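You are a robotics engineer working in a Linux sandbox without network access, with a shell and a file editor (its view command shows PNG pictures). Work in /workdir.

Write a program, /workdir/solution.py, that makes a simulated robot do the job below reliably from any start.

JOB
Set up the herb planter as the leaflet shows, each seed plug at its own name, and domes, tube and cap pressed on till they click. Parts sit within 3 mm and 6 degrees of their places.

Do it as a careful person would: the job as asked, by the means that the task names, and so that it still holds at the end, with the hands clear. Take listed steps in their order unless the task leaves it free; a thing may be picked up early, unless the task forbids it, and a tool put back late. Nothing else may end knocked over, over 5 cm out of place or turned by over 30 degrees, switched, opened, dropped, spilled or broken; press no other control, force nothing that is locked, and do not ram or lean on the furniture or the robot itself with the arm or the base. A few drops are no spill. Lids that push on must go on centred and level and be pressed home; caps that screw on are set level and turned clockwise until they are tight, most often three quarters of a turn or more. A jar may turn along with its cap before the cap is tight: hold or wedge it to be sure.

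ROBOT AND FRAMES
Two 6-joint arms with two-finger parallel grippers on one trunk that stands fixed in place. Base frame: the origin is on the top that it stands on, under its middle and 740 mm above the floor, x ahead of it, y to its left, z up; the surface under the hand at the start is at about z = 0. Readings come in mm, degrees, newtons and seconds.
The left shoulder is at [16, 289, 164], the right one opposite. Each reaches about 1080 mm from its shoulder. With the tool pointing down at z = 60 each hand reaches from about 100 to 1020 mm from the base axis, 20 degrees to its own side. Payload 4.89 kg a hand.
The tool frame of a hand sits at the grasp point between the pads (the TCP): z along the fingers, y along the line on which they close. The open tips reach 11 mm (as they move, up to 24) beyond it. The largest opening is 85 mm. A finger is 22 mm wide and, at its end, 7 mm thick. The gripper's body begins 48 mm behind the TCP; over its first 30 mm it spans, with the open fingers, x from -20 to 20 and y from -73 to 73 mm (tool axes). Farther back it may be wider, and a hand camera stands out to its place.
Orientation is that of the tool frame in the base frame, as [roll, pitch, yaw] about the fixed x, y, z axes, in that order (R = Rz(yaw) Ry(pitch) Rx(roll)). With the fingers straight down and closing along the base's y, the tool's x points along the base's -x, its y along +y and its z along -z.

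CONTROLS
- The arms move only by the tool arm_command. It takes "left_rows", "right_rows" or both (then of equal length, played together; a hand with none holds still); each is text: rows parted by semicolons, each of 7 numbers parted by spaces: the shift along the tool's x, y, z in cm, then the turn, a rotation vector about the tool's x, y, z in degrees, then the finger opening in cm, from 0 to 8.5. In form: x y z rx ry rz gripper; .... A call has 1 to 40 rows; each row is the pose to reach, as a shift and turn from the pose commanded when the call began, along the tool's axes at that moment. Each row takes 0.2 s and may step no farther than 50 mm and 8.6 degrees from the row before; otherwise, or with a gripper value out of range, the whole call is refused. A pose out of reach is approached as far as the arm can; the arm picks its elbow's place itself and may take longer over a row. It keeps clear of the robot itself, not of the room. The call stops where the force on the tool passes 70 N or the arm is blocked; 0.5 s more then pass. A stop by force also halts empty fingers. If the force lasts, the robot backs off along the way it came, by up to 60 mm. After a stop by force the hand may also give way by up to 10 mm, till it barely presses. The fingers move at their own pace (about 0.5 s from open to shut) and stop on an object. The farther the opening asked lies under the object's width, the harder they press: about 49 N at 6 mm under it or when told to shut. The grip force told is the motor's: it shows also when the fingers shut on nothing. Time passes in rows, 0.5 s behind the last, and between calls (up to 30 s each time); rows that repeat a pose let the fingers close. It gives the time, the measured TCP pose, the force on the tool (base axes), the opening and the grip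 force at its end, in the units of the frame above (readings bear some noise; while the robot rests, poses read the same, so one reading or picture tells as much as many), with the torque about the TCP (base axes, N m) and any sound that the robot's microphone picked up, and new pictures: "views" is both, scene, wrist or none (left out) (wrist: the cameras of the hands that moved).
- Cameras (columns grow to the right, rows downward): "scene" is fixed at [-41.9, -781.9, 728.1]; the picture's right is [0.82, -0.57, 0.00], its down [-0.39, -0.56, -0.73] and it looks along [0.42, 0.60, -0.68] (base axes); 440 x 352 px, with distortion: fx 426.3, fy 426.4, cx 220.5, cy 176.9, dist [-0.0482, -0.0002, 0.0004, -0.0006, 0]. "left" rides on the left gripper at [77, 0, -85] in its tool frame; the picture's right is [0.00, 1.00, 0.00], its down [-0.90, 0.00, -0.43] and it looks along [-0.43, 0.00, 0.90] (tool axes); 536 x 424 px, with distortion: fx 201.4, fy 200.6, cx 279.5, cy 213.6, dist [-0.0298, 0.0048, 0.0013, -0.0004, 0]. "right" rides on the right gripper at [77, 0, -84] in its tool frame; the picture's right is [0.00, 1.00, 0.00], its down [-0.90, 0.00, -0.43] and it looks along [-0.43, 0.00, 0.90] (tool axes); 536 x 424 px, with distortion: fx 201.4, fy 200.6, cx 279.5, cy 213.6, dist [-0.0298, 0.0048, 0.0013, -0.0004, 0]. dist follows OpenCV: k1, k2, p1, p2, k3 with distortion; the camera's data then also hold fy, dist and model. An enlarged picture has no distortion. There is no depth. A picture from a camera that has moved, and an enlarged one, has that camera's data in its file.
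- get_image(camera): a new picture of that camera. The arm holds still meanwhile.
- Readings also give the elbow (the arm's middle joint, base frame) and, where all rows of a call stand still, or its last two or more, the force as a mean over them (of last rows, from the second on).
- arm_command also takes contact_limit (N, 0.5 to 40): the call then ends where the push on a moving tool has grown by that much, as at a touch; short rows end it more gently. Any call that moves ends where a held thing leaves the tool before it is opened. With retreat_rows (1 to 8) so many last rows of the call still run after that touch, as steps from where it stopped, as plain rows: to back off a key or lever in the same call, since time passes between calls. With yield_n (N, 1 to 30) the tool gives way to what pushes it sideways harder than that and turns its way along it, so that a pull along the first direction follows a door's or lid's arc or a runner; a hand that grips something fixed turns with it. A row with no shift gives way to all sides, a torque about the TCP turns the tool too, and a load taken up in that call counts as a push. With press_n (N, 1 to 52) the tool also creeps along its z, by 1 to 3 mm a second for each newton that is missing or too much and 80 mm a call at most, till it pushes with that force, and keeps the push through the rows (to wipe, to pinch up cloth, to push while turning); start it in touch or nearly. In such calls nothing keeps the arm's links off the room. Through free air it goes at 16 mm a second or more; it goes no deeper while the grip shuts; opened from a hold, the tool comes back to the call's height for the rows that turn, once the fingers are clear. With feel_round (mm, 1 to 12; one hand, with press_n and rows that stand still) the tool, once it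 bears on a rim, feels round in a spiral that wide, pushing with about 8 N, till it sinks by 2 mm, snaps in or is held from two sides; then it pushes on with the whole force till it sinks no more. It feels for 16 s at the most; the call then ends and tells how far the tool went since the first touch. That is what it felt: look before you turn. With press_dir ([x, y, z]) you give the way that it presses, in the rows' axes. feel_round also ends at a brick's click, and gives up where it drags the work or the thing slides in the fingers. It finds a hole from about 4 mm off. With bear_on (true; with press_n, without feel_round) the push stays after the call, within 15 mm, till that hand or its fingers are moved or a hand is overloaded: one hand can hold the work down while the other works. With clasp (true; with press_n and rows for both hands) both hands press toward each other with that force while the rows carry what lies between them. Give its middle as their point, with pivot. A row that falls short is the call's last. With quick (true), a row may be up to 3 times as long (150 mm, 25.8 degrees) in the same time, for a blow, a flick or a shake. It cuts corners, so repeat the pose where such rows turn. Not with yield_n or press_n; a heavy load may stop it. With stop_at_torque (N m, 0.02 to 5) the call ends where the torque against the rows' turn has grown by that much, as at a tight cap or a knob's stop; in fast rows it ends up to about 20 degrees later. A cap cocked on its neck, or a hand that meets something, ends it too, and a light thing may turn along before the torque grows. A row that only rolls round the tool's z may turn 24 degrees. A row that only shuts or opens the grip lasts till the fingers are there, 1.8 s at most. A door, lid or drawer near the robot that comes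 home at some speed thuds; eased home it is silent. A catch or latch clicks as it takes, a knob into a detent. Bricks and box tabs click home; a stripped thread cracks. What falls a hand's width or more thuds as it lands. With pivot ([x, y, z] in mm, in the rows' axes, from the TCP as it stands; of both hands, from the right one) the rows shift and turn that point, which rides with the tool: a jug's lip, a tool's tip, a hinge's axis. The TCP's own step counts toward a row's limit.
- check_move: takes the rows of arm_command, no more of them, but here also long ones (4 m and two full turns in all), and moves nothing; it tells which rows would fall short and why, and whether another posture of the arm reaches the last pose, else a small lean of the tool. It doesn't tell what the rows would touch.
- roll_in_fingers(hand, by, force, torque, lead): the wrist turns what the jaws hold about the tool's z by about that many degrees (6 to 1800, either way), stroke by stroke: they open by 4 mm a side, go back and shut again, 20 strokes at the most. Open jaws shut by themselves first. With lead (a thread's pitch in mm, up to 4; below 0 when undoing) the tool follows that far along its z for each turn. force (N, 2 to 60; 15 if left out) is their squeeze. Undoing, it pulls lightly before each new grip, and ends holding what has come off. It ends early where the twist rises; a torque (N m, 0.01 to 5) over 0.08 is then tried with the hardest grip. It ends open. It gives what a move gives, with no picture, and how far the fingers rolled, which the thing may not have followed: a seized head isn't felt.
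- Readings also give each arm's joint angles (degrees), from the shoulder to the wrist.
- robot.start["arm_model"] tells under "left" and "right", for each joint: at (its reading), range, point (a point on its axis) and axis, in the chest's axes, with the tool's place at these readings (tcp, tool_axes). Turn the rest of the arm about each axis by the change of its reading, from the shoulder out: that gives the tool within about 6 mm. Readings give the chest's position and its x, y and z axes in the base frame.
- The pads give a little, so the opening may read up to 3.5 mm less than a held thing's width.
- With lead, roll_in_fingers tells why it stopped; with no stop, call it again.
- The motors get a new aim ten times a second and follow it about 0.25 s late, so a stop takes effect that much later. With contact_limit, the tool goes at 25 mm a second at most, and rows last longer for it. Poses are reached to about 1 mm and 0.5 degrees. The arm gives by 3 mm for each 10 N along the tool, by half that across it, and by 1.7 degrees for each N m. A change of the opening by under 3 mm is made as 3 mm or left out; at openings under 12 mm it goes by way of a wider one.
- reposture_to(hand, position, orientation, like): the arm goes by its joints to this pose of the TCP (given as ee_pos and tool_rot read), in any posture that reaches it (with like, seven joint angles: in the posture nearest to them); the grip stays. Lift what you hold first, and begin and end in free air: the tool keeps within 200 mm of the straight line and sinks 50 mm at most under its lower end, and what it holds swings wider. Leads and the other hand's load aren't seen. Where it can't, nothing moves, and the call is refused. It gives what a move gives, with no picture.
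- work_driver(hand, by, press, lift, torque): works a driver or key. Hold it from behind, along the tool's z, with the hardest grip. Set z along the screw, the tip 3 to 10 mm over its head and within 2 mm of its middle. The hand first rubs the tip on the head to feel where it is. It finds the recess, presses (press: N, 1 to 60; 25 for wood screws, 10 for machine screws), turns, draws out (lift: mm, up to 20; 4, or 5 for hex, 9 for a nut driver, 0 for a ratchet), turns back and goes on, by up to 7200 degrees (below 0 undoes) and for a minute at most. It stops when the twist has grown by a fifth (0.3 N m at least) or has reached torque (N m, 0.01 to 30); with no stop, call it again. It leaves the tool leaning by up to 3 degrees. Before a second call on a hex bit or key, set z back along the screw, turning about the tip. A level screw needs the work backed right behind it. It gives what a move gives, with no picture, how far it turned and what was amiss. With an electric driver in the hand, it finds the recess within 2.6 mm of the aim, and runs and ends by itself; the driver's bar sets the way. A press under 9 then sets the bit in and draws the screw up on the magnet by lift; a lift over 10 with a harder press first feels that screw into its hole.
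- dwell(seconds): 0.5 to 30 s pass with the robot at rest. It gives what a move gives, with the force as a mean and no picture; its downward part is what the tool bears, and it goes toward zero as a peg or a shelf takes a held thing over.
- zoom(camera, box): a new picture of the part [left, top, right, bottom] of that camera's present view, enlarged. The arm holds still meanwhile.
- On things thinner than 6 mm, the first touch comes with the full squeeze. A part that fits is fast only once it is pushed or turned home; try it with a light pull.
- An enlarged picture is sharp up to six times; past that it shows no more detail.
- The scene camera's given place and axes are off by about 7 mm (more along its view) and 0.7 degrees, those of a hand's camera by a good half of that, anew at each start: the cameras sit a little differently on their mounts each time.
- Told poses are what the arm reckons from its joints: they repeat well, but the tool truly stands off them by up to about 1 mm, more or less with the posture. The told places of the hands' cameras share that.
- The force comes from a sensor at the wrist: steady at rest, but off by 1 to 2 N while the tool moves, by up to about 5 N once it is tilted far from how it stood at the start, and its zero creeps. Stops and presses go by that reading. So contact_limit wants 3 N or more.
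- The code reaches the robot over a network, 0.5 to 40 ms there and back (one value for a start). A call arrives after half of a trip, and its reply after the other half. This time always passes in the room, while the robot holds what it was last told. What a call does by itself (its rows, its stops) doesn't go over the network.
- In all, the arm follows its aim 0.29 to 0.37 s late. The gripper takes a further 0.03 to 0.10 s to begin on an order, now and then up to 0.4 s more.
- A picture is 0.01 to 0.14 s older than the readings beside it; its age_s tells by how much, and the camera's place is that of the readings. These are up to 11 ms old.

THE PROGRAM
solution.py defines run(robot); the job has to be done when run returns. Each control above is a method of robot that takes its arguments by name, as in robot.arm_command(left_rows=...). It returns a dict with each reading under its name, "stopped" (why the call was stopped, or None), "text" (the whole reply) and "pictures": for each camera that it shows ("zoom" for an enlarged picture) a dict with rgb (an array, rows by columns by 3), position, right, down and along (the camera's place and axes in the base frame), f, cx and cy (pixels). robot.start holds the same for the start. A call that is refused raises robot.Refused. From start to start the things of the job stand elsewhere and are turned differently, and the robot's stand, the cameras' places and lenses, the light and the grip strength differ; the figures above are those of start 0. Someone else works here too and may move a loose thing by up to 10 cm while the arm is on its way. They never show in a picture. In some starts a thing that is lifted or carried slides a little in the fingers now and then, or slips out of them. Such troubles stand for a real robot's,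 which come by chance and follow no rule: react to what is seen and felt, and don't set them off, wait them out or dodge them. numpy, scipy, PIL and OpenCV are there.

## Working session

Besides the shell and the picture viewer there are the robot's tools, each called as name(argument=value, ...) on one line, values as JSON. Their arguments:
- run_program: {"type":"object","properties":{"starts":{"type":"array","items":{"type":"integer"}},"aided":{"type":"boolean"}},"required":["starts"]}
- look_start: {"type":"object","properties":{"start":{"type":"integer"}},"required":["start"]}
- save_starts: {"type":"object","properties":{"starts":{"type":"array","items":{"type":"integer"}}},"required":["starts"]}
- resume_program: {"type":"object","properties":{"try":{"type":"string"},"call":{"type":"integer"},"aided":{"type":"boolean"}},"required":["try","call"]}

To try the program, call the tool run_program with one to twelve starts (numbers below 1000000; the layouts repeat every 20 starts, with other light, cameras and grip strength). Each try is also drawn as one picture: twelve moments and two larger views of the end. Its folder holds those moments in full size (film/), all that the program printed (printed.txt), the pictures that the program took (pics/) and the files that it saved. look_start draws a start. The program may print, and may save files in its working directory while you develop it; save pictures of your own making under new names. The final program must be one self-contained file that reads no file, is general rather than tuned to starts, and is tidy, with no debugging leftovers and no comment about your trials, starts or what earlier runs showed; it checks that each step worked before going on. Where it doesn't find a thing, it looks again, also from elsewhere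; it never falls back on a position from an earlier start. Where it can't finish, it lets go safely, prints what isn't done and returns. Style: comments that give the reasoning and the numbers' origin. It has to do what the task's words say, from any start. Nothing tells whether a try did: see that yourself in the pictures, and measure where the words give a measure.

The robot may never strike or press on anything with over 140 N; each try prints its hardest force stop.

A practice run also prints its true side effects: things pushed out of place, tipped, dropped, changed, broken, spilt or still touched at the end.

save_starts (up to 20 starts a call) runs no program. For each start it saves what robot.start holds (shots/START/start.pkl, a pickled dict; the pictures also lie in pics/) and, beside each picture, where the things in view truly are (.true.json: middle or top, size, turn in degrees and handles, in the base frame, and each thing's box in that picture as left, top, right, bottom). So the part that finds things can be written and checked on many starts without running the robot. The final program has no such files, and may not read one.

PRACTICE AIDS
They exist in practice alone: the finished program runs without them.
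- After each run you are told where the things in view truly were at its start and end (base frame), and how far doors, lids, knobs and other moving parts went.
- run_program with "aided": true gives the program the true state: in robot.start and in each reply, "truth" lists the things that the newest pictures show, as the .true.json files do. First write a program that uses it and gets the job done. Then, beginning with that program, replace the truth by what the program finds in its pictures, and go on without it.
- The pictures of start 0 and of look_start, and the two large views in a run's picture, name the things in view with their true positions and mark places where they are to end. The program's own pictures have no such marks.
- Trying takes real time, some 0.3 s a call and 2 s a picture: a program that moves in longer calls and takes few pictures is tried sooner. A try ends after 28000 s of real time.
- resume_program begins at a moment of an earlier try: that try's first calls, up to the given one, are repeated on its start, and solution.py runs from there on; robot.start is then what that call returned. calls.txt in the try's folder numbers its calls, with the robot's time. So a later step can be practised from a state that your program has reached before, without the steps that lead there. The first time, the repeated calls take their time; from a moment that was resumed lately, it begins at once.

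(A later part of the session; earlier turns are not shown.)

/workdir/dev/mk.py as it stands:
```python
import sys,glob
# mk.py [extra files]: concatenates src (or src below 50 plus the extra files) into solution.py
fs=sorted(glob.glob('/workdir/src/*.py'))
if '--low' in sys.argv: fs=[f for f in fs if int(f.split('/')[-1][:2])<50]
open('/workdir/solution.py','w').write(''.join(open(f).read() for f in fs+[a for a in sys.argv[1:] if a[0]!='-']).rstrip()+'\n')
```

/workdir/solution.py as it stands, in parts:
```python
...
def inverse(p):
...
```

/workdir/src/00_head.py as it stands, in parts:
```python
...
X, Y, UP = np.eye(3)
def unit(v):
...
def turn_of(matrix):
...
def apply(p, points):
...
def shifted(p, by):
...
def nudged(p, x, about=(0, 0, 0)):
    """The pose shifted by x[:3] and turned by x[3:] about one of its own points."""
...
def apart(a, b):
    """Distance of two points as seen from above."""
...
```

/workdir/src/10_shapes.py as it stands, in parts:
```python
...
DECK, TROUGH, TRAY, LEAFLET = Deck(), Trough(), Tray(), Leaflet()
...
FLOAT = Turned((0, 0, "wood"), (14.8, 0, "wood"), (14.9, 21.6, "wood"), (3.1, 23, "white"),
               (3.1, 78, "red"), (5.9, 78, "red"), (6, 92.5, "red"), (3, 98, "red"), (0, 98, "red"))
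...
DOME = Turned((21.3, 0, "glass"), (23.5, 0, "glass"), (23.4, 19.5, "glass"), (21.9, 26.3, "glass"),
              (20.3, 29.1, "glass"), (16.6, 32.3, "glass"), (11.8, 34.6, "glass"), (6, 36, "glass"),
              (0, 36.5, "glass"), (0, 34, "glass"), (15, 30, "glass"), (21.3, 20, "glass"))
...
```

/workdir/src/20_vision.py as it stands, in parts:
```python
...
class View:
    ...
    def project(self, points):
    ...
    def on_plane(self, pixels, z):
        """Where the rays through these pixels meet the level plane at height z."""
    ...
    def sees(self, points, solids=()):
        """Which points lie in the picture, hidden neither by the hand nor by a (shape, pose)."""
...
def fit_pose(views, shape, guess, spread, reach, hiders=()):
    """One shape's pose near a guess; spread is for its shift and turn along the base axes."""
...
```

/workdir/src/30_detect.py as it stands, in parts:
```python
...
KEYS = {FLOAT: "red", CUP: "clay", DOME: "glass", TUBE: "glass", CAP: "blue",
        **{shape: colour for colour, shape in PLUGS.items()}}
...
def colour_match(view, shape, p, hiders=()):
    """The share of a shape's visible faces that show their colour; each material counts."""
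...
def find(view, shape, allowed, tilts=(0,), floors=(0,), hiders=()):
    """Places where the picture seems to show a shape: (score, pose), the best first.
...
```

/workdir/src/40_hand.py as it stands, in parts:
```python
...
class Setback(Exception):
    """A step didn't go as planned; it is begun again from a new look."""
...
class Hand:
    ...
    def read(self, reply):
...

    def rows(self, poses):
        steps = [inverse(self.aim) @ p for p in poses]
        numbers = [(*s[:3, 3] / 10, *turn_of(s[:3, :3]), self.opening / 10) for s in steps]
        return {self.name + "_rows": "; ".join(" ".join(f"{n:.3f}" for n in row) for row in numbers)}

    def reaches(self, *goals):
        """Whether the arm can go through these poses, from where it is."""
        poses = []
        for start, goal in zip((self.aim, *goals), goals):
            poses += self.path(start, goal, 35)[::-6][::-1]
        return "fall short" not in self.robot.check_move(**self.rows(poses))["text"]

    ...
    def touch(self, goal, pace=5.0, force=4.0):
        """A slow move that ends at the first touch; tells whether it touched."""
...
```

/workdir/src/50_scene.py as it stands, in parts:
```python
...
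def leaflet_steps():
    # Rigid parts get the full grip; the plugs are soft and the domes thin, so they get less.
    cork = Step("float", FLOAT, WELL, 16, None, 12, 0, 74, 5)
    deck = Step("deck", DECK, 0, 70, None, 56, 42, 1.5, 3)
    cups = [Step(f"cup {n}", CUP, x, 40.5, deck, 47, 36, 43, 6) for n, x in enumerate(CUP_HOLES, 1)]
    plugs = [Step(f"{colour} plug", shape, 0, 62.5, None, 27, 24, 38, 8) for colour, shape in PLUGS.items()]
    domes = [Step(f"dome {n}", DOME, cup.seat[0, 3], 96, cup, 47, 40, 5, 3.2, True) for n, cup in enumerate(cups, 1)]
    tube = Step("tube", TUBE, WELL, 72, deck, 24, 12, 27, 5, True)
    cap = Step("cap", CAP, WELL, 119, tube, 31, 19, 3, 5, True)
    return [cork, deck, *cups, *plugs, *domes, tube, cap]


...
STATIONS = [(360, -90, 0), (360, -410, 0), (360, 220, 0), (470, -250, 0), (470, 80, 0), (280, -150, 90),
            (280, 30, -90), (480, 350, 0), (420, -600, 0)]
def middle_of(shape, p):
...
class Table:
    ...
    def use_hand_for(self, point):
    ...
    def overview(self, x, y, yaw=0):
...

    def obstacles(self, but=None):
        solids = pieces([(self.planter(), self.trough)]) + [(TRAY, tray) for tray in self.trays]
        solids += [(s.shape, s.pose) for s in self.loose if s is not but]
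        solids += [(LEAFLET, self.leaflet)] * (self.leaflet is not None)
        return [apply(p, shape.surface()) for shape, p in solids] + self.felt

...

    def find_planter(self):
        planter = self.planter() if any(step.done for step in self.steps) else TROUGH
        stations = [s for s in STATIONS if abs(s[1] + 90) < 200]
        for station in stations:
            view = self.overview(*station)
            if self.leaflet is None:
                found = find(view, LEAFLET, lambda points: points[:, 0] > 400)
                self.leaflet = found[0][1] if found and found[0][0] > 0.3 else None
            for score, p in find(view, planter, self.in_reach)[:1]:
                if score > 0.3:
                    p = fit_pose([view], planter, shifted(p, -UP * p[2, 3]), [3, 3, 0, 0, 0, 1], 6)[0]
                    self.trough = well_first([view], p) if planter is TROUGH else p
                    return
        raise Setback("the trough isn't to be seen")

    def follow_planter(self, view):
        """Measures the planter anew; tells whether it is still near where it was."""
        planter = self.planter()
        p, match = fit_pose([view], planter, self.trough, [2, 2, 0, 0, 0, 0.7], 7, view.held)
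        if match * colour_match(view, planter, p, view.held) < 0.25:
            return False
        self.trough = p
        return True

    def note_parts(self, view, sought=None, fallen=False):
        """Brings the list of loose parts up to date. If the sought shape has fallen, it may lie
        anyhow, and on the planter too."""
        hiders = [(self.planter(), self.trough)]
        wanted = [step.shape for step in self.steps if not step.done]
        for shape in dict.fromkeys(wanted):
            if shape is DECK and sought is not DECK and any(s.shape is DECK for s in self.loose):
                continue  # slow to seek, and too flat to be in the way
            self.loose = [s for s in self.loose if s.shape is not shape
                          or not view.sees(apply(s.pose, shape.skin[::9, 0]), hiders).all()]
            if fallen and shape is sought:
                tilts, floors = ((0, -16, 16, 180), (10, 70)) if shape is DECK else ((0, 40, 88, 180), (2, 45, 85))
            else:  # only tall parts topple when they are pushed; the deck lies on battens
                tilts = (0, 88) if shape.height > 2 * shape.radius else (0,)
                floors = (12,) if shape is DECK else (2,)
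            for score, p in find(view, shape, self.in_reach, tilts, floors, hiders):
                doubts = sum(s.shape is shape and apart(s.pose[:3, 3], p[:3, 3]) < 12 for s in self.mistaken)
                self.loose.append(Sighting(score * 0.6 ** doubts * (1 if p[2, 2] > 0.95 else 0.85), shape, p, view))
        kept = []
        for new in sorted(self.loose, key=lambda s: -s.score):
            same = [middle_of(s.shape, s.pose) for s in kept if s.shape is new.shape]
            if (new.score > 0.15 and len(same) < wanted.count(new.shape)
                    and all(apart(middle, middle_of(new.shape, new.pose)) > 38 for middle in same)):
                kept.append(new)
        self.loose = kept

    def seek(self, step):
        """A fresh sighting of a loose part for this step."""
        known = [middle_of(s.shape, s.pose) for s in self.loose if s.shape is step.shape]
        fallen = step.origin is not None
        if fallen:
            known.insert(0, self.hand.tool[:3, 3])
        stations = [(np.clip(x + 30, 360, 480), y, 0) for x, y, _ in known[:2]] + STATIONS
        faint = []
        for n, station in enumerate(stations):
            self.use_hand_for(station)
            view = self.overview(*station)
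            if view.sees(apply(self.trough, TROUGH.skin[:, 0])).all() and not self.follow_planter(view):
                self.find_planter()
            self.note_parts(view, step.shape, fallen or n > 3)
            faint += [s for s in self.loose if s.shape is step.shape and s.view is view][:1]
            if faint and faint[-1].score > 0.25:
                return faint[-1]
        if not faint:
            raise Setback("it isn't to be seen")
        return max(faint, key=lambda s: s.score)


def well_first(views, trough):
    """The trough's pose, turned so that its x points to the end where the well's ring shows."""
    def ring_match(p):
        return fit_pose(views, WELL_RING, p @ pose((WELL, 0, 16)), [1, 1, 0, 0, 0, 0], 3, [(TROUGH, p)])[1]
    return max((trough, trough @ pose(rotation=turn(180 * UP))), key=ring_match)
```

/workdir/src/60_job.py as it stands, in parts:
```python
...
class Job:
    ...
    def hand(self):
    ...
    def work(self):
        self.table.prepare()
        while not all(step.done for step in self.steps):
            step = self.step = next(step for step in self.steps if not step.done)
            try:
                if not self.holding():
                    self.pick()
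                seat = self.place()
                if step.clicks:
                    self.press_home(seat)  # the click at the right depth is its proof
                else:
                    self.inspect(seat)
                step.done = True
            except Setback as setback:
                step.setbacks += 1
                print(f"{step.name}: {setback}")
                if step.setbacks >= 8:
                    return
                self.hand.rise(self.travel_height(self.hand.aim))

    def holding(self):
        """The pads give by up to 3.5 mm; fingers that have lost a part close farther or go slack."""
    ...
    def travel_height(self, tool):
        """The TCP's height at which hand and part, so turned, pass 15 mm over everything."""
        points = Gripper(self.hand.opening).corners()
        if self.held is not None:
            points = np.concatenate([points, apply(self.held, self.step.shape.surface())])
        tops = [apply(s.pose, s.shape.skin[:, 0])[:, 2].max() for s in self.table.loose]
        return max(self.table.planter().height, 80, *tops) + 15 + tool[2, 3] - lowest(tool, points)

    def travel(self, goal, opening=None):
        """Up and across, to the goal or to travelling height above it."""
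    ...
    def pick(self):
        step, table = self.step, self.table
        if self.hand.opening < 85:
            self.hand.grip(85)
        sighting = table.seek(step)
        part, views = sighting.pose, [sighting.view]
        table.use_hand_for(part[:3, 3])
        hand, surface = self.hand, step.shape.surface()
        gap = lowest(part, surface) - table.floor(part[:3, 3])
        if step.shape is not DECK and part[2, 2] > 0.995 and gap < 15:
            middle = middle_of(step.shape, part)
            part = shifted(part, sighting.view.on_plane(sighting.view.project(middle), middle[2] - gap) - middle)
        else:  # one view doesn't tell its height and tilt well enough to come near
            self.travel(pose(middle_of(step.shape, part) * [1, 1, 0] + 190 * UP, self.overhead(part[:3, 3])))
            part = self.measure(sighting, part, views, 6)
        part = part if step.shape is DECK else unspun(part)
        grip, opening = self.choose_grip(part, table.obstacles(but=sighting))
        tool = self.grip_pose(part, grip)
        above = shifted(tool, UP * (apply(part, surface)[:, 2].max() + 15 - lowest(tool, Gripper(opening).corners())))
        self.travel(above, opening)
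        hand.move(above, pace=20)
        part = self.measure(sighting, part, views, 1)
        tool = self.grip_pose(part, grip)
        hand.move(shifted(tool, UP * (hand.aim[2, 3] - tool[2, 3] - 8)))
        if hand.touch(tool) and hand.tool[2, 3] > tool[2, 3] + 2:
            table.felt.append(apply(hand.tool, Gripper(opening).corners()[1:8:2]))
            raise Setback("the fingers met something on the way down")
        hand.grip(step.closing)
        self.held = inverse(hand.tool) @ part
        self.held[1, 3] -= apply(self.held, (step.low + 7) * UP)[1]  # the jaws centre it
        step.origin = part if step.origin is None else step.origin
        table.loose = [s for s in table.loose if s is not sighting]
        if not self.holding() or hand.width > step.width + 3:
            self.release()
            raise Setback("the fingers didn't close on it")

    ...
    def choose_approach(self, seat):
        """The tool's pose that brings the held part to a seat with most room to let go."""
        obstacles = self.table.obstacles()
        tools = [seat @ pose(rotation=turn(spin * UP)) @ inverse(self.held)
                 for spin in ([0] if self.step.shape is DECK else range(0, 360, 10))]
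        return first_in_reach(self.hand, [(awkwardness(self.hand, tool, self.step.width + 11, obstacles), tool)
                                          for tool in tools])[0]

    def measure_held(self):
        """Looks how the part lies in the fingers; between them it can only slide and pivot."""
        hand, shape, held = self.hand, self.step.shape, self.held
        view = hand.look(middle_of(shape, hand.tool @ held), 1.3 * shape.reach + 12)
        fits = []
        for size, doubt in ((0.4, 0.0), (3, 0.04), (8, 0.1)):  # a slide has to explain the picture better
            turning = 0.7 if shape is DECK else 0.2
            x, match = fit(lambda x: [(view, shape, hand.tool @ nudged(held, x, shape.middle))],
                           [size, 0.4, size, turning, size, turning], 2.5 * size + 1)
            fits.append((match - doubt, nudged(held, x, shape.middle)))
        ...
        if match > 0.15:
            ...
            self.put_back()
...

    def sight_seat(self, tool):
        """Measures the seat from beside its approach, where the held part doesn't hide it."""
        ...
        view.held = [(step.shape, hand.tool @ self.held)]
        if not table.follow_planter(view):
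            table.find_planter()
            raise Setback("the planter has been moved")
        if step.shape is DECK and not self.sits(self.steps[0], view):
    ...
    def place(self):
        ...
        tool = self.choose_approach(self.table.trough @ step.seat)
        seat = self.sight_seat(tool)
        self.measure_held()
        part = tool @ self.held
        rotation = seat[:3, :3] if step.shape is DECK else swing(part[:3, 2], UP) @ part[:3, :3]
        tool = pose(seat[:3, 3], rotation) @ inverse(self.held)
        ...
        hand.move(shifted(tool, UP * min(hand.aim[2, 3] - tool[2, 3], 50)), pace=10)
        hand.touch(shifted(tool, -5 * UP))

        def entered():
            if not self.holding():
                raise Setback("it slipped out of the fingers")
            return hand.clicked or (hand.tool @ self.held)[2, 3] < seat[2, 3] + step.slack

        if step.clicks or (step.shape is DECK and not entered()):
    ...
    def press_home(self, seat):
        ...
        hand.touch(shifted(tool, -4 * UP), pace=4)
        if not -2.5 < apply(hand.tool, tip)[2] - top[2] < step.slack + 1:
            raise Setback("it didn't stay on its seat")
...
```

```bash
cd /workdir && cat > dev/ed.py <<'E'
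import glob
def sub(a,b,c=1):
    hits=[f for f in sorted(glob.glob('/workdir/src/*.py')) if a in open(f).read()]
    assert len(hits)==1,(hits,a)
    s=open(hits[0]).read(); assert s.count(a)==c,(s.count(a),a); open(hits[0],'w').write(s.replace(a,b))
def between(a,b,new):
    hits=[f for f in sorted(glob.glob('/workdir/src/*.py')) if a in open(f).read()]
    assert len(hits)==1,(hits,a)
    s=open(hits[0]).read(); i=s.index(a); j=s.index(b,i+1) if b else len(s); open(hits[0],'w').write(s[:i]+new+s[j:])
E
python - <<'E'
exec(open('/workdir/dev/ed.py').read())
between('    def rows(self, poses):','    def reaches','''    def rows(self, poses):
        rows, last = [], np.zeros(3)
        for step in inverse(self.aim) @ poses:
            vector = turn_of(step[:3, :3])  # carried on past half a turn, where it would wrap
            last = min(vector, vector - 360 * unit(vector), key=lambda v: np.linalg.norm(v - last))
            rows.append(" ".join(f"{n:.3f}" for n in (*step[:3, 3] / 10, *last, self.opening / 10)))
        return {self.name + "_rows": "; ".join(rows)}

''')
between('    def find_planter(self):','    def note_parts','''    def find_planter(self):
        """A fallen part may hide some of it, so a faint likeness counts if a second view agrees."""
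        planter = self.planter() if any(step.done for step in self.steps) else TROUGH
        earlier = []
        for station in (s for s in STATIONS if abs(s[1] + 90) < 200):
            view = self.overview(*station)
            if self.leaflet is None:
                found = find(view, LEAFLET, lambda points: points[:, 0] > 400)
                self.leaflet = found[0][1] if found and found[0][0] > 0.3 else None
            for score, p in find(view, planter, self.in_reach)[:1]:
                p = fit_pose([view], planter, shifted(p, -UP * p[2, 3]), [3, 3, 0, 0, 0, 1], 6)[0]
                if score > 0.3 or any(apart(p[:3, 3], place) < 8 for place in earlier):
                    self.trough = well_first([view], p) if planter is TROUGH else p
                    return
                earlier += [p[:3, 3]] * (score > 0.12)
        raise Setback("the trough isn't to be seen")

    def follow_planter(self, view, least=0.2):
        """Measures the planter anew; tells whether it is still near where it was."""
        planter = self.planter()
        p, match = fit_pose([view], planter, self.trough, [2, 2, 0, 0, 0, 0.7], 7, view.held)
        if match * colour_match(view, planter, p, view.held) < least:
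            return False
        self.trough = p
        return True

''')
sub('''            for score, p in find(view, shape, self.in_reach, tilts, floors, hiders):
''','''            fitted = [middle_of(s.shape, self.trough @ s.seat) for s in self.steps
                      if s.done and KEYS.get(s.shape) == KEYS.get(shape)]
            for score, p in find(view, shape, self.in_reach, tilts, floors, hiders):
                pixel = view.project(middle_of(shape, p))
                if any(apart(view.on_plane(pixel, middle[2]), middle) < 22 for middle in fitted):
                    continue  # that one is already part of the planter
''')
between('        stations = [(np.clip(x + 30','def well_first','''        over_known = [(np.clip(x + 30, 360, 480), y, 0) for x, y, _ in known[:2]]
        for stations, anyhow in ((over_known + STATIONS[:3], fallen), (STATIONS[::-1], True)):
            faint = []
            for station in stations:
                self.use_hand_for(station)
                view = self.overview(*station)
                if view.sees(apply(self.trough, TROUGH.skin[:, 0])).all() and not self.follow_planter(view):
                    self.find_planter()
                self.note_parts(view, step.shape, anyhow)
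                faint += [s for s in self.loose if s.shape is step.shape and s.view is view][:1]
                if faint and faint[-1].score > 0.25:
                    break
            if faint:
                return max(faint, key=lambda s: s.score)
        raise Setback("it isn't to be seen")

    def forget(self, sighting):
        middle = middle_of(sighting.shape, sighting.pose)
        self.loose = [s for s in self.loose
                      if s.shape is not sighting.shape or apart(middle_of(s.shape, s.pose), middle) > 20]


''')
sub('''    def obstacles(self, but=None):''','''    def obstacles(self):''')
sub(''' for s in self.loose if s is not but]''',''' for s in self.loose]''')
sub('table.obstacles(but=sighting)','table.obstacles()')
sub('''        table.loose = [s for s in table.loose if s is not sighting]
''','')
sub('''        part, views = sighting.pose, [sighting.view]
''','''        table.forget(sighting)
        part, views = sighting.pose, [sighting.view]
''')
sub('return max(self.table.planter().height, 80, *tops)','return max(self.table.planter().height, FLOAT.height + 4, *tops)')
sub('''        fits = []
        for size''','''        fits, squashed = [], hand.tool @ np.diag([1, min(1, hand.width / 47) if shape is DOME else 1, 1, 1])
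        for size''')
sub('(view, shape, hand.tool @ nudged(held, x, shape.middle))','(view, shape, squashed @ nudged(held, x, shape.middle))')
sub('''"""Looks how the part lies in the fingers; between them it can only slide and pivot."""''','''"""Looks how the part lies in the fingers. Between them it can only slide and pivot, and
        a dome is visibly squashed."""''')
sub('''        if not table.follow_planter(view):
            table.find_planter()
            raise''','''        if not table.follow_planter(view, 0.25 * 0.9 ** step.setbacks):
            table.find_planter()
            raise''')
sub('''        seat = self.sight_seat(tool)
        self.measure_held()
''','''        seat = self.sight_seat(tool)
        self.travel(tool)
        self.measure_held()
''')
sub('''        hand.touch(shifted(tool, -5 * UP))

''','''        if not hand.touch(shifted(tool, -7 * UP)) and self.holding():
            raise Setback("its seat wasn't there")

''')
sub('''< seat[2, 3] + step.slack
''','''< seat[2, 3] + step.slack + 0.3 * step.setbacks
''')
sub('47, 40, 5, 3.2, True','47, 40, 5, 2.3, True')
sub('''- top[2] < step.slack + 1:''','''- top[2] < 2.3 + 0.5 * step.setbacks:''')
sub('step.setbacks >= 8','step.setbacks >= 10')
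E
python dev/mk.py dev/spy.py && python -c "import solution"
```

```text
(no output)
```

run_program(starts=[0,1,2,3,5,6,8,9,10,11,12,18], aided=true)

```text
start 0: the program ran to its end; ended at 595 s after 389 calls; force stops 0; side effects: none; picture: runs/015_start0/film.png
truly, at the start (base frame, mm): herb trough middle [320.0, -151.0, 40.0], turned 6.0 degrees; cork float middle [309.0, 72.0, 53.0], turned -89.0 degrees; oak pot deck middle [503.0, 155.0, 22.0], turned -89.0 degrees; seed cup middle [397.0, 238.0, 35.0], turned -89.0 degrees; basil seed plug middle [297.0, -508.0, 29.0], turned -117.0 degrees; seed cup middle [398.0, 156.0, 35.0], turned -89.0 degrees; chives seed plug middle [255.0, -341.0, 29.0], turned -33.0 degrees; seed cup middle [433.0, -32.0, 31.0], turned -25.0 degrees; thyme seed plug middle [293.0, -428.0, 29.0], turned -37.0 degrees; seed dome middle [384.0, -343.0, 22.0], turned -87.0 degrees; seed dome middle [388.0, -423.0, 22.0], turned -87.0 degrees; seed dome middle [392.0, -503.0, 22.0], turned -87.0 degrees; water level tube middle [307.0, 222.0, 32.0], turned -89.0 degrees; filler cap middle [488.0, -418.0, 13.0], turned -87.0 degrees; first herb planter tray middle [403.0, 153.0, 8.0], turned -89.0 degrees; herb planter leaflet middle [685.0, -157.0, 133.0], turned -88.0 degrees
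truly, at the end (base frame, mm): herb trough middle [320.0, -151.0, 40.0], turned 6.0 degrees; cork float middle [409.0, -142.0, 65.0], turned -83.0 degrees; oak pot deck middle [319.0, -151.0, 76.0], turned 6.0 degrees; seed cup middle [298.0, -153.0, 71.0], turned -85.0 degrees; seed cup middle [236.0, -160.0, 71.0], turned -84.0 degrees; seed cup middle [359.0, -147.0, 71.0], turned 11.0 degrees; seed dome middle [298.0, -153.0, 114.0], turned -61.0 degrees; seed dome middle [359.0, -147.0, 114.0], turned -31.0 degrees; water level tube middle [409.0, -142.0, 100.0], turned -94.0 degrees; filler cap middle [409.0, -142.0, 128.0], turned -71.0 degrees; blue t-shirt middle [399.0, 406.0, 39.0], its own corners (two of the hem, then the upper outer ends) [[403.0, 328.0, 7.0], [372.0, 411.0, 2.0], [498.0, 425.0, 1.0], [327.0, 349.0, 3.0]], the middle of its top edge [474.0, 466.0, 7.0], 15% lying open; second herb planter tray middle [388.0, -423.0, 6.0], turned -87.0 degrees
The planter is set up.

start 1: the program ran to its end; ended at 573 s after 385 calls; force stops 0; side effects: none; picture: runs/015_start1/film.png
truly, at the start (base frame, mm): herb trough middle [330.0, -87.0, 40.0], turned -96.0 degrees; cork float middle [255.0, 125.0, 53.0], turned -90.0 degrees; oak pot deck middle [466.0, 203.0, 22.0], turned -105.0 degrees; seed cup middle [345.0, 290.0, 35.0], turned -90.0 degrees; seed cup middle [345.0, 208.0, 35.0], turned -90.0 degrees; chives seed plug middle [202.0, -197.0, 25.0], turned -175.0 degrees; seed cup middle [463.0, -48.0, 31.0], turned 9.0 degrees; thyme seed plug middle [255.0, -385.0, 29.0], turned -40.0 degrees; seed dome middle [316.0, -306.0, 22.0], turned 16.0 degrees; seed dome middle [350.0, -385.0, 22.0], turned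 -90.0 degrees; seed dome middle [350.0, -465.0, 22.0], turned -90.0 degrees; water level tube middle [255.0, 275.0, 32.0], turned -90.0 degrees; filler cap middle [450.0, -385.0, 13.0], turned -90.0 degrees; herb planter leaflet middle [635.0, -90.0, 133.0], turned -90.0 degrees; first herb planter tray middle [350.0, 205.0, 8.0], turned -90.0 degrees; second herb planter tray middle [350.0, -385.0, 6.0], turned -90.0 degrees
truly, at the end (base frame, mm): herb trough middle [330.0, -87.0, 40.0], turned -96.0 degrees; cork float middle [320.0, -177.0, 65.0], turned -98.0 degrees; oak pot deck middle [330.0, -87.0, 76.0], turned -96.0 degrees; seed cup middle [332.0, -65.0, 71.0], turned -126.0 degrees; seed cup middle [326.0, -127.0, 71.0], turned -126.0 degrees; seed cup middle [338.0, -4.0, 71.0], turned 3.0 degrees; seed dome middle [338.0, -4.0, 114.0], turned 30.0 degrees; seed dome middle [326.0, -127.0, 114.0], turned -46.0 degrees; seed dome middle [332.0, -65.0, 114.0], turned -16.0 degrees; water level tube middle [321.0, -177.0, 100.0], turned -146.0 degrees; filler cap middle [321.0, -177.0, 128.0], turned -36.0 degrees; blue t-shirt middle [349.0, 456.0, 39.0], its own corners (two of the hem, then the upper outer ends) [[353.0, 378.0, 7.0], [322.0, 461.0, 2.0], [448.0, 475.0, 1.0], [277.0, 399.0, 3.0]], the middle of its top edge [424.0, 516.0, 7.0], 15% lying open; second herb planter tray middle [350.0, -385.0, 6.0], turned -90.0 degrees
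The planter is set up.

start 2: the program ran to its end; ended at 149 s after 75 calls; force stops 0; side effects: none; picture: runs/015_start2/film.png
truly, at the start (base frame, mm): herb trough middle [407.0, -132.0, 40.0], turned -173.0 degrees; cork float middle [300.0, 122.0, 53.0], turned -89.0 degrees; oak pot deck middle [565.0, 229.0, 17.0], turned -152.0 degrees; seed cup middle [387.0, 289.0, 35.0], turned -89.0 degrees; basil seed plug middle [291.0, -465.0, 29.0], turned -123.0 degrees; seed cup middle [389.0, 207.0, 35.0], turned -89.0 degrees; chives seed plug middle [296.0, -278.0, 29.0], turned -162.0 degrees; seed cup middle [517.0, -19.0, 31.0], turned -162.0 degrees; thyme seed plug middle [295.0, -385.0, 29.0], turned -43.0 degrees; seed dome middle [393.0, -309.0, 22.0], turned -93.0 degrees; seed dome middle [390.0, -389.0, 22.0], turned -93.0 degrees; seed dome middle [386.0, -469.0, 22.0], turned -93.0 degrees; water level tube middle [297.0, 272.0, 32.0], turned -89.0 degrees; filler cap middle [490.0, -394.0, 13.0], turned -93.0 degrees; herb planter leaflet middle [675.0, -98.0, 133.0], turned -90.0 degrees; first herb planter tray middle [394.0, 204.0, 8.0], turned -89.0 degrees
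truly, at the end (base frame, mm): herb trough middle [407.0, -132.0, 40.0], turned -173.0 degrees; cork float middle [300.0, 122.0, 53.0], turned -89.0 degrees; oak pot deck middle [565.0, 229.0, 17.0], turned -152.0 degrees; seed cup middle [387.0, 289.0, 35.0], turned -89.0 degrees; basil seed plug middle [291.0, -465.0, 29.0], turned -123.0 degrees; seed cup middle [389.0, 207.0, 35.0], turned -89.0 degrees; chives seed plug middle [296.0, -278.0, 29.0], turned -162.0 degrees; seed cup middle [517.0, -19.0, 31.0], turned -162.0 degrees; thyme seed plug middle [295.0, -385.0, 29.0], turned -43.0 degrees; seed dome middle [393.0, -309.0, 22.0], turned -93.0 degrees; seed dome middle [390.0, -389.0, 22.0], turned -93.0 degrees; seed dome middle [386.0, -469.0, 22.0], turned -93.0 degrees; water level tube middle [297.0, 272.0, 32.0], turned -89.0 degrees; filler cap middle [490.0, -394.0, 13.0], turned -93.0 degrees; blue t-shirt middle [399.0, 455.0, 39.0], its own corners (two of the hem, then the upper outer ends) [[403.0, 378.0, 7.0], [372.0, 461.0, 2.0], [499.0, 475.0, 1.0], [327.0, 399.0, 3.0]], the middle of its top edge [474.0, 516.0, 7.0], 15% lying open; second herb planter tray middle [390.0, -389.0, 6.0], turned -93.0 degrees
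the left camera's views of the trough don't agree
Not done: float, deck, cup 1, cup 2, cup 3, green plug, purple plug, yellow plug, dome 1, dome 2, dome 3, tube, cap

start 3: the program ran to its end; ended at 762 s after 486 calls; force stops 0; side effects: none; picture: runs/015_start3/film.png
truly, at the start (base frame, mm): herb trough middle [269.0, -80.0, 40.0], turned -93.0 degrees; cork float middle [203.0, 127.0, 53.0], turned -89.0 degrees; oak pot deck middle [397.0, 210.0, 22.0], turned -89.0 degrees; seed cup middle [290.0, 294.0, 35.0], turned -89.0 degrees; basil seed plug middle [203.0, -460.0, 29.0], turned -121.0 degrees; seed cup middle [292.0, 212.0, 35.0], turned -89.0 degrees; seed cup middle [398.0, -82.0, 31.0], turned 138.0 degrees; seed dome middle [299.0, -381.0, 22.0], turned -91.0 degrees; seed dome middle [298.0, -461.0, 22.0], turned -91.0 degrees; water level tube middle [201.0, 277.0, 32.0], turned -89.0 degrees; filler cap middle [399.0, -382.0, 13.0], turned -91.0 degrees; herb planter leaflet middle [574.0, -46.0, 133.0], turned -89.0 degrees; first herb planter tray middle [297.0, 209.0, 8.0], turned -89.0 degrees
truly, at the end (base frame, mm): herb trough middle [268.0, -81.0, 40.0], turned -93.0 degrees; cork float middle [263.0, -171.0, 65.0], turned -92.0 degrees; oak pot deck middle [269.0, -81.0, 76.0], turned -93.0 degrees; seed cup middle [268.0, -122.0, 71.0], turned 75.0 degrees; seed dome middle [268.0, -122.0, 114.0], turned -43.0 degrees; water level tube middle [265.0, -171.0, 100.0], turned -132.0 degrees; filler cap middle [265.0, -171.0, 128.0], turned -33.0 degrees; blue t-shirt middle [299.0, 456.0, 39.0], its own corners (two of the hem, then the upper outer ends) [[303.0, 378.0, 7.0], [272.0, 461.0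, 2.0], [398.0, 475.0, 1.0], [227.0, 399.0, 3.0]], the middle of its top edge [374.0, 516.0, 7.0], 15% lying open; second herb planter tray middle [299.0, -381.0, 6.0], turned -91.0 degrees
dome 1: it caught on the rim of its seat
dome 1: it caught on the rim of its seat
dome 1: it caught on the rim of its seat
dome 1: it caught on the rim of its seat
dome 1: it caught on the rim of its seat
dome 1: it caught on the rim of its seat
dome 1: it caught on the rim of its seat
dome 1: it caught on the rim of its seat
dome 1: it caught on the rim of its seat
The planter is set up.

start 5: the program ran to its end; ended at 571 s after 389 calls; force stops 0; side effects: none; picture: runs/015_start5/film.png
truly, at the start (base frame, mm): herb trough middle [299.0, -91.0, 40.0], turned -178.0 degrees; cork float middle [253.0, 152.0, 53.0], turned -92.0 degrees; oak pot deck middle [451.0, 224.0, 22.0], turned -92.0 degrees; seed cup middle [350.0, 313.0, 35.0], turned -92.0 degrees; basil seed plug middle [255.0, -415.0, 29.0], turned -120.0 degrees; seed cup middle [346.0, 231.0, 35.0], turned -92.0 degrees; chives seed plug middle [255.0, -255.0, 29.0], turned -80.0 degrees; seed cup middle [368.0, 128.0, 35.0], turned -171.0 degrees; thyme seed plug middle [255.0, -335.0, 29.0], turned -40.0 degrees; seed dome middle [320.0, -235.0, 22.0], turned -64.0 degrees; seed dome middle [350.0, -335.0, 22.0], turned -90.0 degrees; seed dome middle [350.0, -415.0, 22.0], turned -90.0 degrees; filler cap middle [450.0, -335.0, 13.0], turned -90.0 degrees; herb planter leaflet middle [635.0, -41.0, 133.0], turned -91.0 degrees; first herb planter tray middle [351.0, 228.0, 8.0], turned -92.0 degrees; second herb planter tray middle [350.0, -335.0, 6.0], turned -90.0 degrees
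truly, at the end (base frame, mm): herb trough middle [299.0, -91.0, 40.0], turned -178.0 degrees; cork float middle [209.0, -95.0, 65.0], turned -100.0 degrees; oak pot deck middle [299.0, -91.0, 76.0], turned -178.0 degrees; seed cup middle [322.0, -90.0, 71.0], turned -80.0 degrees; seed cup middle [384.0, -88.0, 71.0], turned -79.0 degrees; seed cup middle [260.0, -92.0, 71.0], turned -159.0 degrees; seed dome middle [260.0, -92.0, 114.0], turned -67.0 degrees; seed dome middle [322.0, -90.0, 114.0], turned -78.0 degrees; seed dome middle [384.0, -88.0, 114.0], turned -98.0 degrees; water level tube middle [209.0, -95.0, 100.0], turned -80.0 degrees; filler cap middle [209.0, -95.0, 128.0], turned -57.0 degrees; blue t-shirt middle [349.0, 506.0, 39.0], its own corners (two of the hem, then the upper outer ends) [[353.0, 428.0, 7.0], [322.0, 511.0, 2.0], [448.0, 525.0, 1.0], [277.0, 449.0, 3.0]], the middle of its top edge [424.0, 566.0, 7.0], 15% lying open; second herb planter tray middle [350.0, -335.0, 6.0], turned -90.0 degrees
dome 2: it isn't where it was seen
The planter is set up.

start 6: the program ran to its end; ended at 632 s after 410 calls; force stops 0; side effects: none; picture: runs/015_start6/film.png
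truly, at the start (base frame, mm): herb trough middle [233.0, -24.0, 40.0], turned 2.0 degrees; oak pot deck middle [388.0, 207.0, 22.0], turned -92.0 degrees; seed cup middle [286.0, 295.0, 35.0], turned -92.0 degrees; basil seed plug middle [201.0, -458.0, 29.0], turned -121.0 degrees; seed cup middle [284.0, 213.0, 35.0], turned -92.0 degrees; chives seed plug middle [187.0, -267.0, 29.0], turned 69.0 degrees; seed cup middle [368.0, -137.0, 31.0], turned -52.0 degrees; thyme seed plug middle [203.0, -378.0, 29.0], turned -41.0 degrees; seed dome middle [315.0, -285.0, 22.0], turned -141.0 degrees; seed dome middle [297.0, -381.0, 22.0], turned -91.0 degrees; seed dome middle [295.0, -461.0, 22.0], turned -91.0 degrees; filler cap middle [398.0, -383.0, 13.0], turned -91.0 degrees; herb planter leaflet middle [579.0, -82.0, 133.0], turned -90.0 degrees
truly, at the end (base frame, mm): herb trough middle [233.0, -24.0, 40.0], turned 2.0 degrees; cork float middle [323.0, -21.0, 65.0], turned -90.0 degrees; oak pot deck middle [234.0, -24.0, 76.0], turned 1.0 degrees; seed cup middle [213.0, -25.0, 71.0], turned -71.0 degrees; seed cup middle [150.0, -26.0, 71.0], turned -80.0 degrees; seed cup middle [274.0, -23.0, 71.0], turned -62.0 degrees; seed dome middle [274.0, -23.0, 114.0], turned -168.0 degrees; seed dome middle [150.0, -26.0, 114.0], turned -51.0 degrees; seed dome middle [213.0, -25.0, 114.0], turned -70.0 degrees; water level tube middle [324.0, -22.0, 100.0], turned -80.0 degrees; filler cap middle [324.0, -22.0, 128.0], turned -60.0 degrees; blue t-shirt middle [299.0, 455.0, 39.0], its own corners (two of the hem, then the upper outer ends) [[303.0, 378.0, 7.0], [272.0, 461.0, 2.0], [399.0, 475.0, 1.0], [227.0, 399.0, 3.0]], the middle of its top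 edge [374.0, 516.0, 7.0], 15% lying open; second herb planter tray middle [297.0, -381.0, 6.0], turned -91.0 degrees
deck: the left hand stopped short: stopped in row 8 (left hand): the held thing left the tool; the commanded pose is now the 
purple plug: the fingers didn't close on it
The planter is set up.

start 8: the program ran to its end; ended at 557 s after 383 calls; force stops 0; side effects: none; picture: runs/015_start8/film.png
truly, at the start (base frame, mm): herb trough middle [316.0, -86.0, 40.0], turned -144.0 degrees; cork float middle [316.0, 137.0, 53.0], turned -90.0 degrees; oak pot deck middle [476.0, 188.0, 22.0], turned 89.0 degrees; seed cup middle [407.0, 302.0, 35.0], turned -90.0 degrees; basil seed plug middle [309.0, -459.0, 29.0], turned -116.0 degrees; seed cup middle [407.0, 220.0, 35.0], turned -90.0 degrees; chives seed plug middle [257.0, -311.0, 29.0], turned 158.0 degrees; seed cup middle [507.0, -8.0, 31.0], turned 92.0 degrees; thyme seed plug middle [304.0, -379.0, 29.0], turned -36.0 degrees; seed dome middle [393.0, -293.0, 22.0], turned -86.0 degrees; seed dome middle [399.0, -372.0, 22.0], turned -86.0 degrees; seed dome middle [404.0, -452.0, 22.0], turned -86.0 degrees; water level tube middle [317.0, 287.0, 32.0], turned -90.0 degrees; filler cap middle [498.0, -366.0, 13.0], turned -86.0 degrees; herb planter leaflet middle [685.0, -90.0, 133.0], turned -90.0 degrees; first herb planter tray middle [412.0, 217.0, 8.0], turned -90.0 degrees
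truly, at the end (base frame, mm): herb trough middle [316.0, -86.0, 40.0], turned -144.0 degrees; cork float middle [244.0, -140.0, 65.0], turned -94.0 degrees; oak pot deck middle [316.0, -85.0, 76.0], turned -144.0 degrees; seed cup middle [334.0, -72.0, 71.0], turned -84.0 degrees; seed cup middle [384.0, -35.0, 71.0], turned -104.0 degrees; seed cup middle [284.0, -109.0, 71.0], turned 97.0 degrees; seed dome middle [384.0, -35.0, 114.0], turned -81.0 degrees; seed dome middle [284.0, -109.0, 114.0], turned -60.0 degrees; seed dome middle [334.0, -72.0, 114.0], turned -30.0 degrees; water level tube middle [243.0, -138.0, 100.0], turned -64.0 degrees; filler cap middle [243.0, -138.0, 128.0], turned -59.0 degrees; blue t-shirt middle [399.0, 456.0, 39.0], its own corners (two of the hem, then the upper outer ends) [[403.0, 378.0, 7.0], [372.0, 461.0, 2.0], [498.0, 475.0, 1.0], [327.0, 399.0, 3.0]], the middle of its top edge [474.0, 516.0, 7.0], 15% lying open; second herb planter tray middle [399.0, -372.0, 6.0], turned -86.0 degrees
The planter is set up.

start 9: the program ran to its end; ended at 588 s after 385 calls; force stops 0; side effects: none; picture: runs/015_start9/film.png
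truly, at the start (base frame, mm): herb trough middle [363.0, -98.0, 40.0], turned 98.0 degrees; cork float middle [305.0, 125.0, 53.0], turned -90.0 degrees; oak pot deck middle [500.0, 205.0, 22.0], turned -90.0 degrees; seed cup middle [395.0, 290.0, 35.0], turned -90.0 degrees; basil seed plug middle [291.0, -483.0, 29.0], turned -118.0 degrees; seed cup middle [395.0, 208.0, 35.0], turned -90.0 degrees; chives seed plug middle [286.0, -323.0, 29.0], turned -78.0 degrees; seed cup middle [498.0, -79.0, 31.0], turned 147.0 degrees; thyme seed plug middle [288.0, -403.0, 29.0], turned -38.0 degrees; seed dome middle [394.0, -292.0, 22.0], turned -173.0 degrees; seed dome middle [383.0, -400.0, 22.0], turned -88.0 degrees; seed dome middle [386.0, -480.0, 22.0], turned -88.0 degrees; water level tube middle [305.0, 275.0, 32.0], turned -90.0 degrees; filler cap middle [483.0, -396.0, 13.0], turned -88.0 degrees; second herb planter tray middle [383.0, -400.0, 6.0], turned -88.0 degrees; first herb planter tray middle [400.0, 205.0, 8.0], turned -90.0 degrees
truly, at the end (base frame, mm): herb trough middle [363.0, -98.0, 40.0], turned 98.0 degrees; cork float middle [350.0, -8.0, 65.0], turned -92.0 degrees; oak pot deck middle [363.0, -98.0, 76.0], turned 98.0 degrees; seed cup middle [367.0, -120.0, 71.0], turned -113.0 degrees; seed cup middle [375.0, -181.0, 71.0], turned -152.0 degrees; seed cup middle [358.0, -58.0, 71.0], turned -175.0 degrees; seed dome middle [375.0, -181.0, 114.0], turned 145.0 degrees; seed dome middle [358.0, -58.0, 114.0], turned -31.0 degrees; seed dome middle [367.0, -120.0, 114.0], turned 0.0 degrees; water level tube middle [351.0, -9.0, 100.0], turned -132.0 degrees; filler cap middle [351.0, -9.0, 128.0], turned -20.0 degrees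; blue t-shirt middle [399.0, 455.0, 39.0], its own corners (two of the hem, then the upper outer ends) [[403.0, 378.0, 7.0], [372.0, 461.0, 2.0], [499.0, 475.0, 1.0], [327.0, 399.0, 3.0]], the middle of its top edge [474.0, 516.0, 7.0], 15% lying open; second herb planter tray middle [383.0, -400.0, 6.0], turned -88.0 degrees
The planter is set up.

start 10: the program ran to its end; ended at 586 s after 394 calls; force stops 0; side effects: none; picture: runs/015_start10/film.png
truly, at the start (base frame, mm): herb trough middle [370.0, -90.0, 40.0], turned -90.0 degrees; cork float middle [314.0, 135.0, 53.0], turned -91.0 degrees; oak pot deck middle [510.0, 213.0, 22.0], turned -91.0 degrees; seed cup middle [406.0, 299.0, 35.0], turned -91.0 degrees; basil seed plug middle [305.0, -465.0, 29.0], turned -120.0 degrees; seed cup middle [405.0, 217.0, 35.0], turned -91.0 degrees; chives seed plug middle [261.0, -303.0, 29.0], turned -45.0 degrees; seed cup middle [504.0, -100.0, 31.0], turned 139.0 degrees; thyme seed plug middle [305.0, -385.0, 29.0], turned -40.0 degrees; seed dome middle [383.0, -310.0, 22.0], turned -34.0 degrees; seed dome middle [400.0, -385.0, 22.0], turned -90.0 degrees; seed dome middle [400.0, -465.0, 22.0], turned -90.0 degrees; water level tube middle [315.0, 285.0, 32.0], turned -91.0 degrees; filler cap middle [500.0, -385.0, 13.0], turned -90.0 degrees; herb planter leaflet middle [690.0, -133.0, 133.0], turned -89.0 degrees; second herb planter tray middle [400.0, -385.0, 6.0], turned -90.0 degrees
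truly, at the end (base frame, mm): herb trough middle [370.0, -90.0, 40.0], turned -90.0 degrees; cork float middle [370.0, -180.0, 65.0], turned -91.0 degrees; oak pot deck middle [370.0, -90.0, 76.0], turned -90.0 degrees; seed cup middle [371.0, -7.0, 71.0], turned -101.0 degrees; seed cup middle [370.0, -68.0, 71.0], turned -119.0 degrees; seed cup middle [370.0, -131.0, 71.0], turned 169.0 degrees; seed dome middle [371.0, -7.0, 114.0], turned 16.0 degrees; seed dome middle [370.0, -131.0, 114.0], turned -40.0 degrees; seed dome middle [370.0, -68.0, 114.0], turned -20.0 degrees; water level tube middle [369.0, -180.0, 100.0], turned -140.0 degrees; filler cap middle [369.0, -180.0, 128.0], turned -31.0 degrees; blue t-shirt middle [399.0, 456.0, 39.0], its own corners (two of the hem, then the upper outer ends) [[403.0, 378.0, 7.0], [372.0, 461.0, 2.0], [498.0, 475.0, 1.0], [327.0, 399.0, 3.0]], the middle of its top edge [474.0, 516.0, 7.0], 15% lying open; second herb planter tray middle [400.0, -385.0, 6.0], turned -90.0 degrees
cup 1: it isn't where it was seen
The planter is set up.

start 11: the program ran to its end; ended at 569 s after 254 calls; force stops 0; side effects: none; picture: runs/015_start11/film.png
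truly, at the start (base frame, mm): herb trough middle [318.0, -109.0, 40.0], turned 168.0 degrees; cork float middle [263.0, 55.0, 53.0], turned -85.0 degrees; oak pot deck middle [456.0, 162.0, 22.0], turned -75.0 degrees; seed cup middle [340.0, 227.0, 35.0], turned -85.0 degrees; basil seed plug middle [265.0, -531.0, 29.0], turned -118.0 degrees; seed cup middle [346.0, 145.0, 35.0], turned -85.0 degrees; chives seed plug middle [253.0, -220.0, 25.0], turned -91.0 degrees; seed cup middle [353.0, 63.0, 35.0], turned -85.0 degrees; thyme seed plug middle [262.0, -451.0, 29.0], turned -38.0 degrees; seed dome middle [333.0, -242.0, 18.0], turned -97.0 degrees; seed dome middle [357.0, -448.0, 22.0], turned -88.0 degrees; seed dome middle [360.0, -528.0, 22.0], turned -88.0 degrees; water level tube middle [251.0, 205.0, 32.0], turned -85.0 degrees; filler cap middle [457.0, -444.0, 13.0], turned -88.0 degrees; first herb planter tray middle [352.0, 142.0, 8.0], turned -85.0 degrees; herb planter leaflet middle [641.0, -158.0, 133.0], turned -90.0 degrees
truly, at the end (base frame, mm): herb trough middle [318.0, -109.0, 40.0], turned 168.0 degrees; cork float middle [229.0, -90.0, 65.0], turned -94.0 degrees; oak pot deck middle [456.0, 162.0, 22.0], turned -75.0 degrees; seed cup middle [340.0, 227.0, 35.0], turned -85.0 degrees; basil seed plug middle [265.0, -531.0, 29.0], turned -118.0 degrees; seed cup middle [346.0, 145.0, 35.0], turned -85.0 degrees; chives seed plug middle [253.0, -220.0, 25.0], turned -91.0 degrees; seed cup middle [353.0, 63.0, 35.0], turned -85.0 degrees; thyme seed plug middle [262.0, -451.0, 29.0], turned -38.0 degrees; seed dome middle [333.0, -242.0, 18.0], turned -97.0 degrees; seed dome middle [357.0, -448.0, 22.0], turned -88.0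 degrees; seed dome middle [360.0, -528.0, 22.0], turned -88.0 degrees; water level tube middle [251.0, 205.0, 32.0], turned -85.0 degrees; filler cap middle [457.0, -444.0, 13.0], turned -88.0 degrees; blue t-shirt middle [349.0, 406.0, 39.0], its own corners (two of the hem, then the upper outer ends) [[353.0, 328.0, 7.0], [322.0, 411.0, 2.0], [448.0, 425.0, 1.0], [277.0, 349.0, 3.0]], the middle of its top edge [424.0, 466.0, 7.0], 15% lying open; second herb planter tray middle [357.0, -448.0, 6.0], turned -88.0 degrees
float: it doesn't sit in its place
float: it isn't where it was seen
float: it isn't where it was seen
float: it isn't where it was seen
float: it isn't where it was seen
float: it isn't where it was seen
float: it isn't where it was seen
float: it isn't where it was seen
float: it isn't where it was seen
float: it isn't where it was seen
Not done: float, deck, cup 1, cup 2, cup 3, green plug, purple plug, yellow plug, dome 1, dome 2, dome 3, tube, cap

start 12: the program ran to its end; ended at 598 s after 390 calls; force stops 0; side effects: none; picture: runs/015_start12/film.png
truly, at the start (base frame, mm): herb trough middle [391.0, -68.0, 40.0], turned 35.0 degrees; cork float middle [311.0, 124.0, 53.0], turned -88.0 degrees; oak pot deck middle [504.0, 209.0, 22.0], turned -88.0 degrees; seed cup middle [396.0, 291.0, 35.0], turned -88.0 degrees; basil seed plug middle [293.0, -460.0, 29.0], turned -123.0 degrees; seed cup middle [399.0, 209.0, 35.0], turned -88.0 degrees; chives seed plug middle [286.0, -280.0, 29.0], turned -118.0 degrees; seed cup middle [414.0, 129.0, 35.0], turned -111.0 degrees; thyme seed plug middle [298.0, -380.0, 29.0], turned -43.0 degrees; seed dome middle [398.0, -306.0, 22.0], turned -93.0 degrees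; seed dome middle [393.0, -386.0, 22.0], turned -93.0 degrees; seed dome middle [388.0, -466.0, 22.0], turned -93.0 degrees; water level tube middle [307.0, 274.0, 32.0], turned -88.0 degrees; filler cap middle [493.0, -392.0, 13.0], turned -93.0 degrees; first herb planter tray middle [404.0, 206.0, 8.0], turned -88.0 degrees; blue t-shirt middle [399.0, 455.0, 39.0], its own corners (two of the hem, then the upper outer ends) [[403.0, 378.0, 7.0], [372.0, 461.0, 2.0], [499.0, 475.0, 1.0], [327.0, 399.0, 3.0]], the middle of its top edge [474.0, 516.0, 7.0], 15% lying open
truly, at the end (base frame, mm): herb trough middle [391.0, -68.0, 40.0], turned 35.0 degrees; cork float middle [464.0, -16.0, 65.0], turned -83.0 degrees; oak pot deck middle [391.0, -68.0, 76.0], turned 35.0 degrees; seed cup middle [424.0, -45.0, 71.0], turned -86.0 degrees; seed cup middle [373.0, -80.0, 71.0], turned -85.0 degrees; seed cup middle [321.0, -115.0, 71.0], turned -126.0 degrees; seed dome middle [321.0, -115.0, 114.0], turned -98.0 degrees; seed dome middle [424.0, -45.0, 114.0], turned -69.0 degrees; seed dome middle [373.0, -80.0, 114.0], turned -99.0 degrees; water level tube middle [465.0, -16.0, 100.0], turned -65.0 degrees; filler cap middle [465.0, -16.0, 128.0], turned -69.0 degrees; blue t-shirt middle [399.0, 455.0, 39.0], its own corners (two of the hem, then the upper outer ends) [[403.0, 378.0, 7.0], [372.0, 461.0, 2.0], [499.0, 475.0, 1.0], [327.0, 399.0, 3.0]], the middle of its top edge [474.0, 516.0, 7.0], 15% lying open; second herb planter tray middle [393.0, -386.0, 6.0], turned -93.0 degrees
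The planter is set up.

start 18: the program ran to its end; ended at 628 s after 402 calls; force stops 0; side effects: none; picture: runs/015_start18/film.png
truly, at the start (base frame, mm): herb trough middle [321.0, -137.0, 40.0], turned 1.0 degrees; cork float middle [262.0, 73.0, 53.0], turned -87.0 degrees; oak pot deck middle [510.0, 212.0, 20.0], turned -169.0 degrees; seed cup middle [342.0, 243.0, 35.0], turned -87.0 degrees; basil seed plug middle [261.0, -524.0, 29.0], turned -121.0 degrees; seed cup middle [347.0, 161.0, 35.0], turned -87.0 degrees; chives seed plug middle [258.0, -262.0, 25.0], turned 49.0 degrees; seed cup middle [342.0, 53.0, 35.0], turned -21.0 degrees; thyme seed plug middle [262.0, -444.0, 29.0], turned -41.0 degrees; seed dome middle [330.0, -349.0, 22.0], turned -175.0 degrees; seed dome middle [357.0, -445.0, 22.0], turned -91.0 degrees; seed dome middle [356.0, -525.0, 22.0], turned -91.0 degrees; water level tube middle [253.0, 223.0, 32.0], turned -87.0 degrees; filler cap middle [457.0, -446.0, 13.0], turned -91.0 degrees; herb planter leaflet middle [641.0, -122.0, 133.0], turned -91.0 degrees; second herb planter tray middle [357.0, -445.0, 6.0], turned -91.0 degrees
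truly, at the end (base frame, mm): herb trough middle [321.0, -137.0, 40.0], turned 1.0 degrees; cork float middle [411.0, -135.0, 65.0], turned -86.0 degrees; oak pot deck middle [321.0, -136.0, 76.0], turned 1.0 degrees; seed cup middle [238.0, -138.0, 71.0], turned -76.0 degrees; seed cup middle [362.0, -135.0, 71.0], turned -51.0 degrees; seed cup middle [300.0, -136.0, 71.0], turned 11.0 degrees; seed dome middle [238.0, -138.0, 114.0], turned 156.0 degrees; seed dome middle [362.0, -135.0, 114.0], turned -69.0 degrees; seed dome middle [300.0, -136.0, 114.0], turned -40.0 degrees; water level tube middle [411.0, -135.0, 100.0], turned -74.0 degrees; filler cap middle [411.0, -135.0, 128.0], turned -70.0 degrees; blue t-shirt middle [349.0, 406.0, 39.0], its own corners (two of the hem, then the upper outer ends) [[353.0, 328.0, 7.0], [322.0, 411.0, 2.0], [448.0, 425.0, 1.0], [277.0, 349.0, 3.0]], the middle of its top edge [424.0, 466.0, 7.0], 15% lying open; second herb planter tray middle [357.0, -445.0, 6.0], turned -91.0 degrees
cup 2: it isn't where it was seen
The planter is set up.
```

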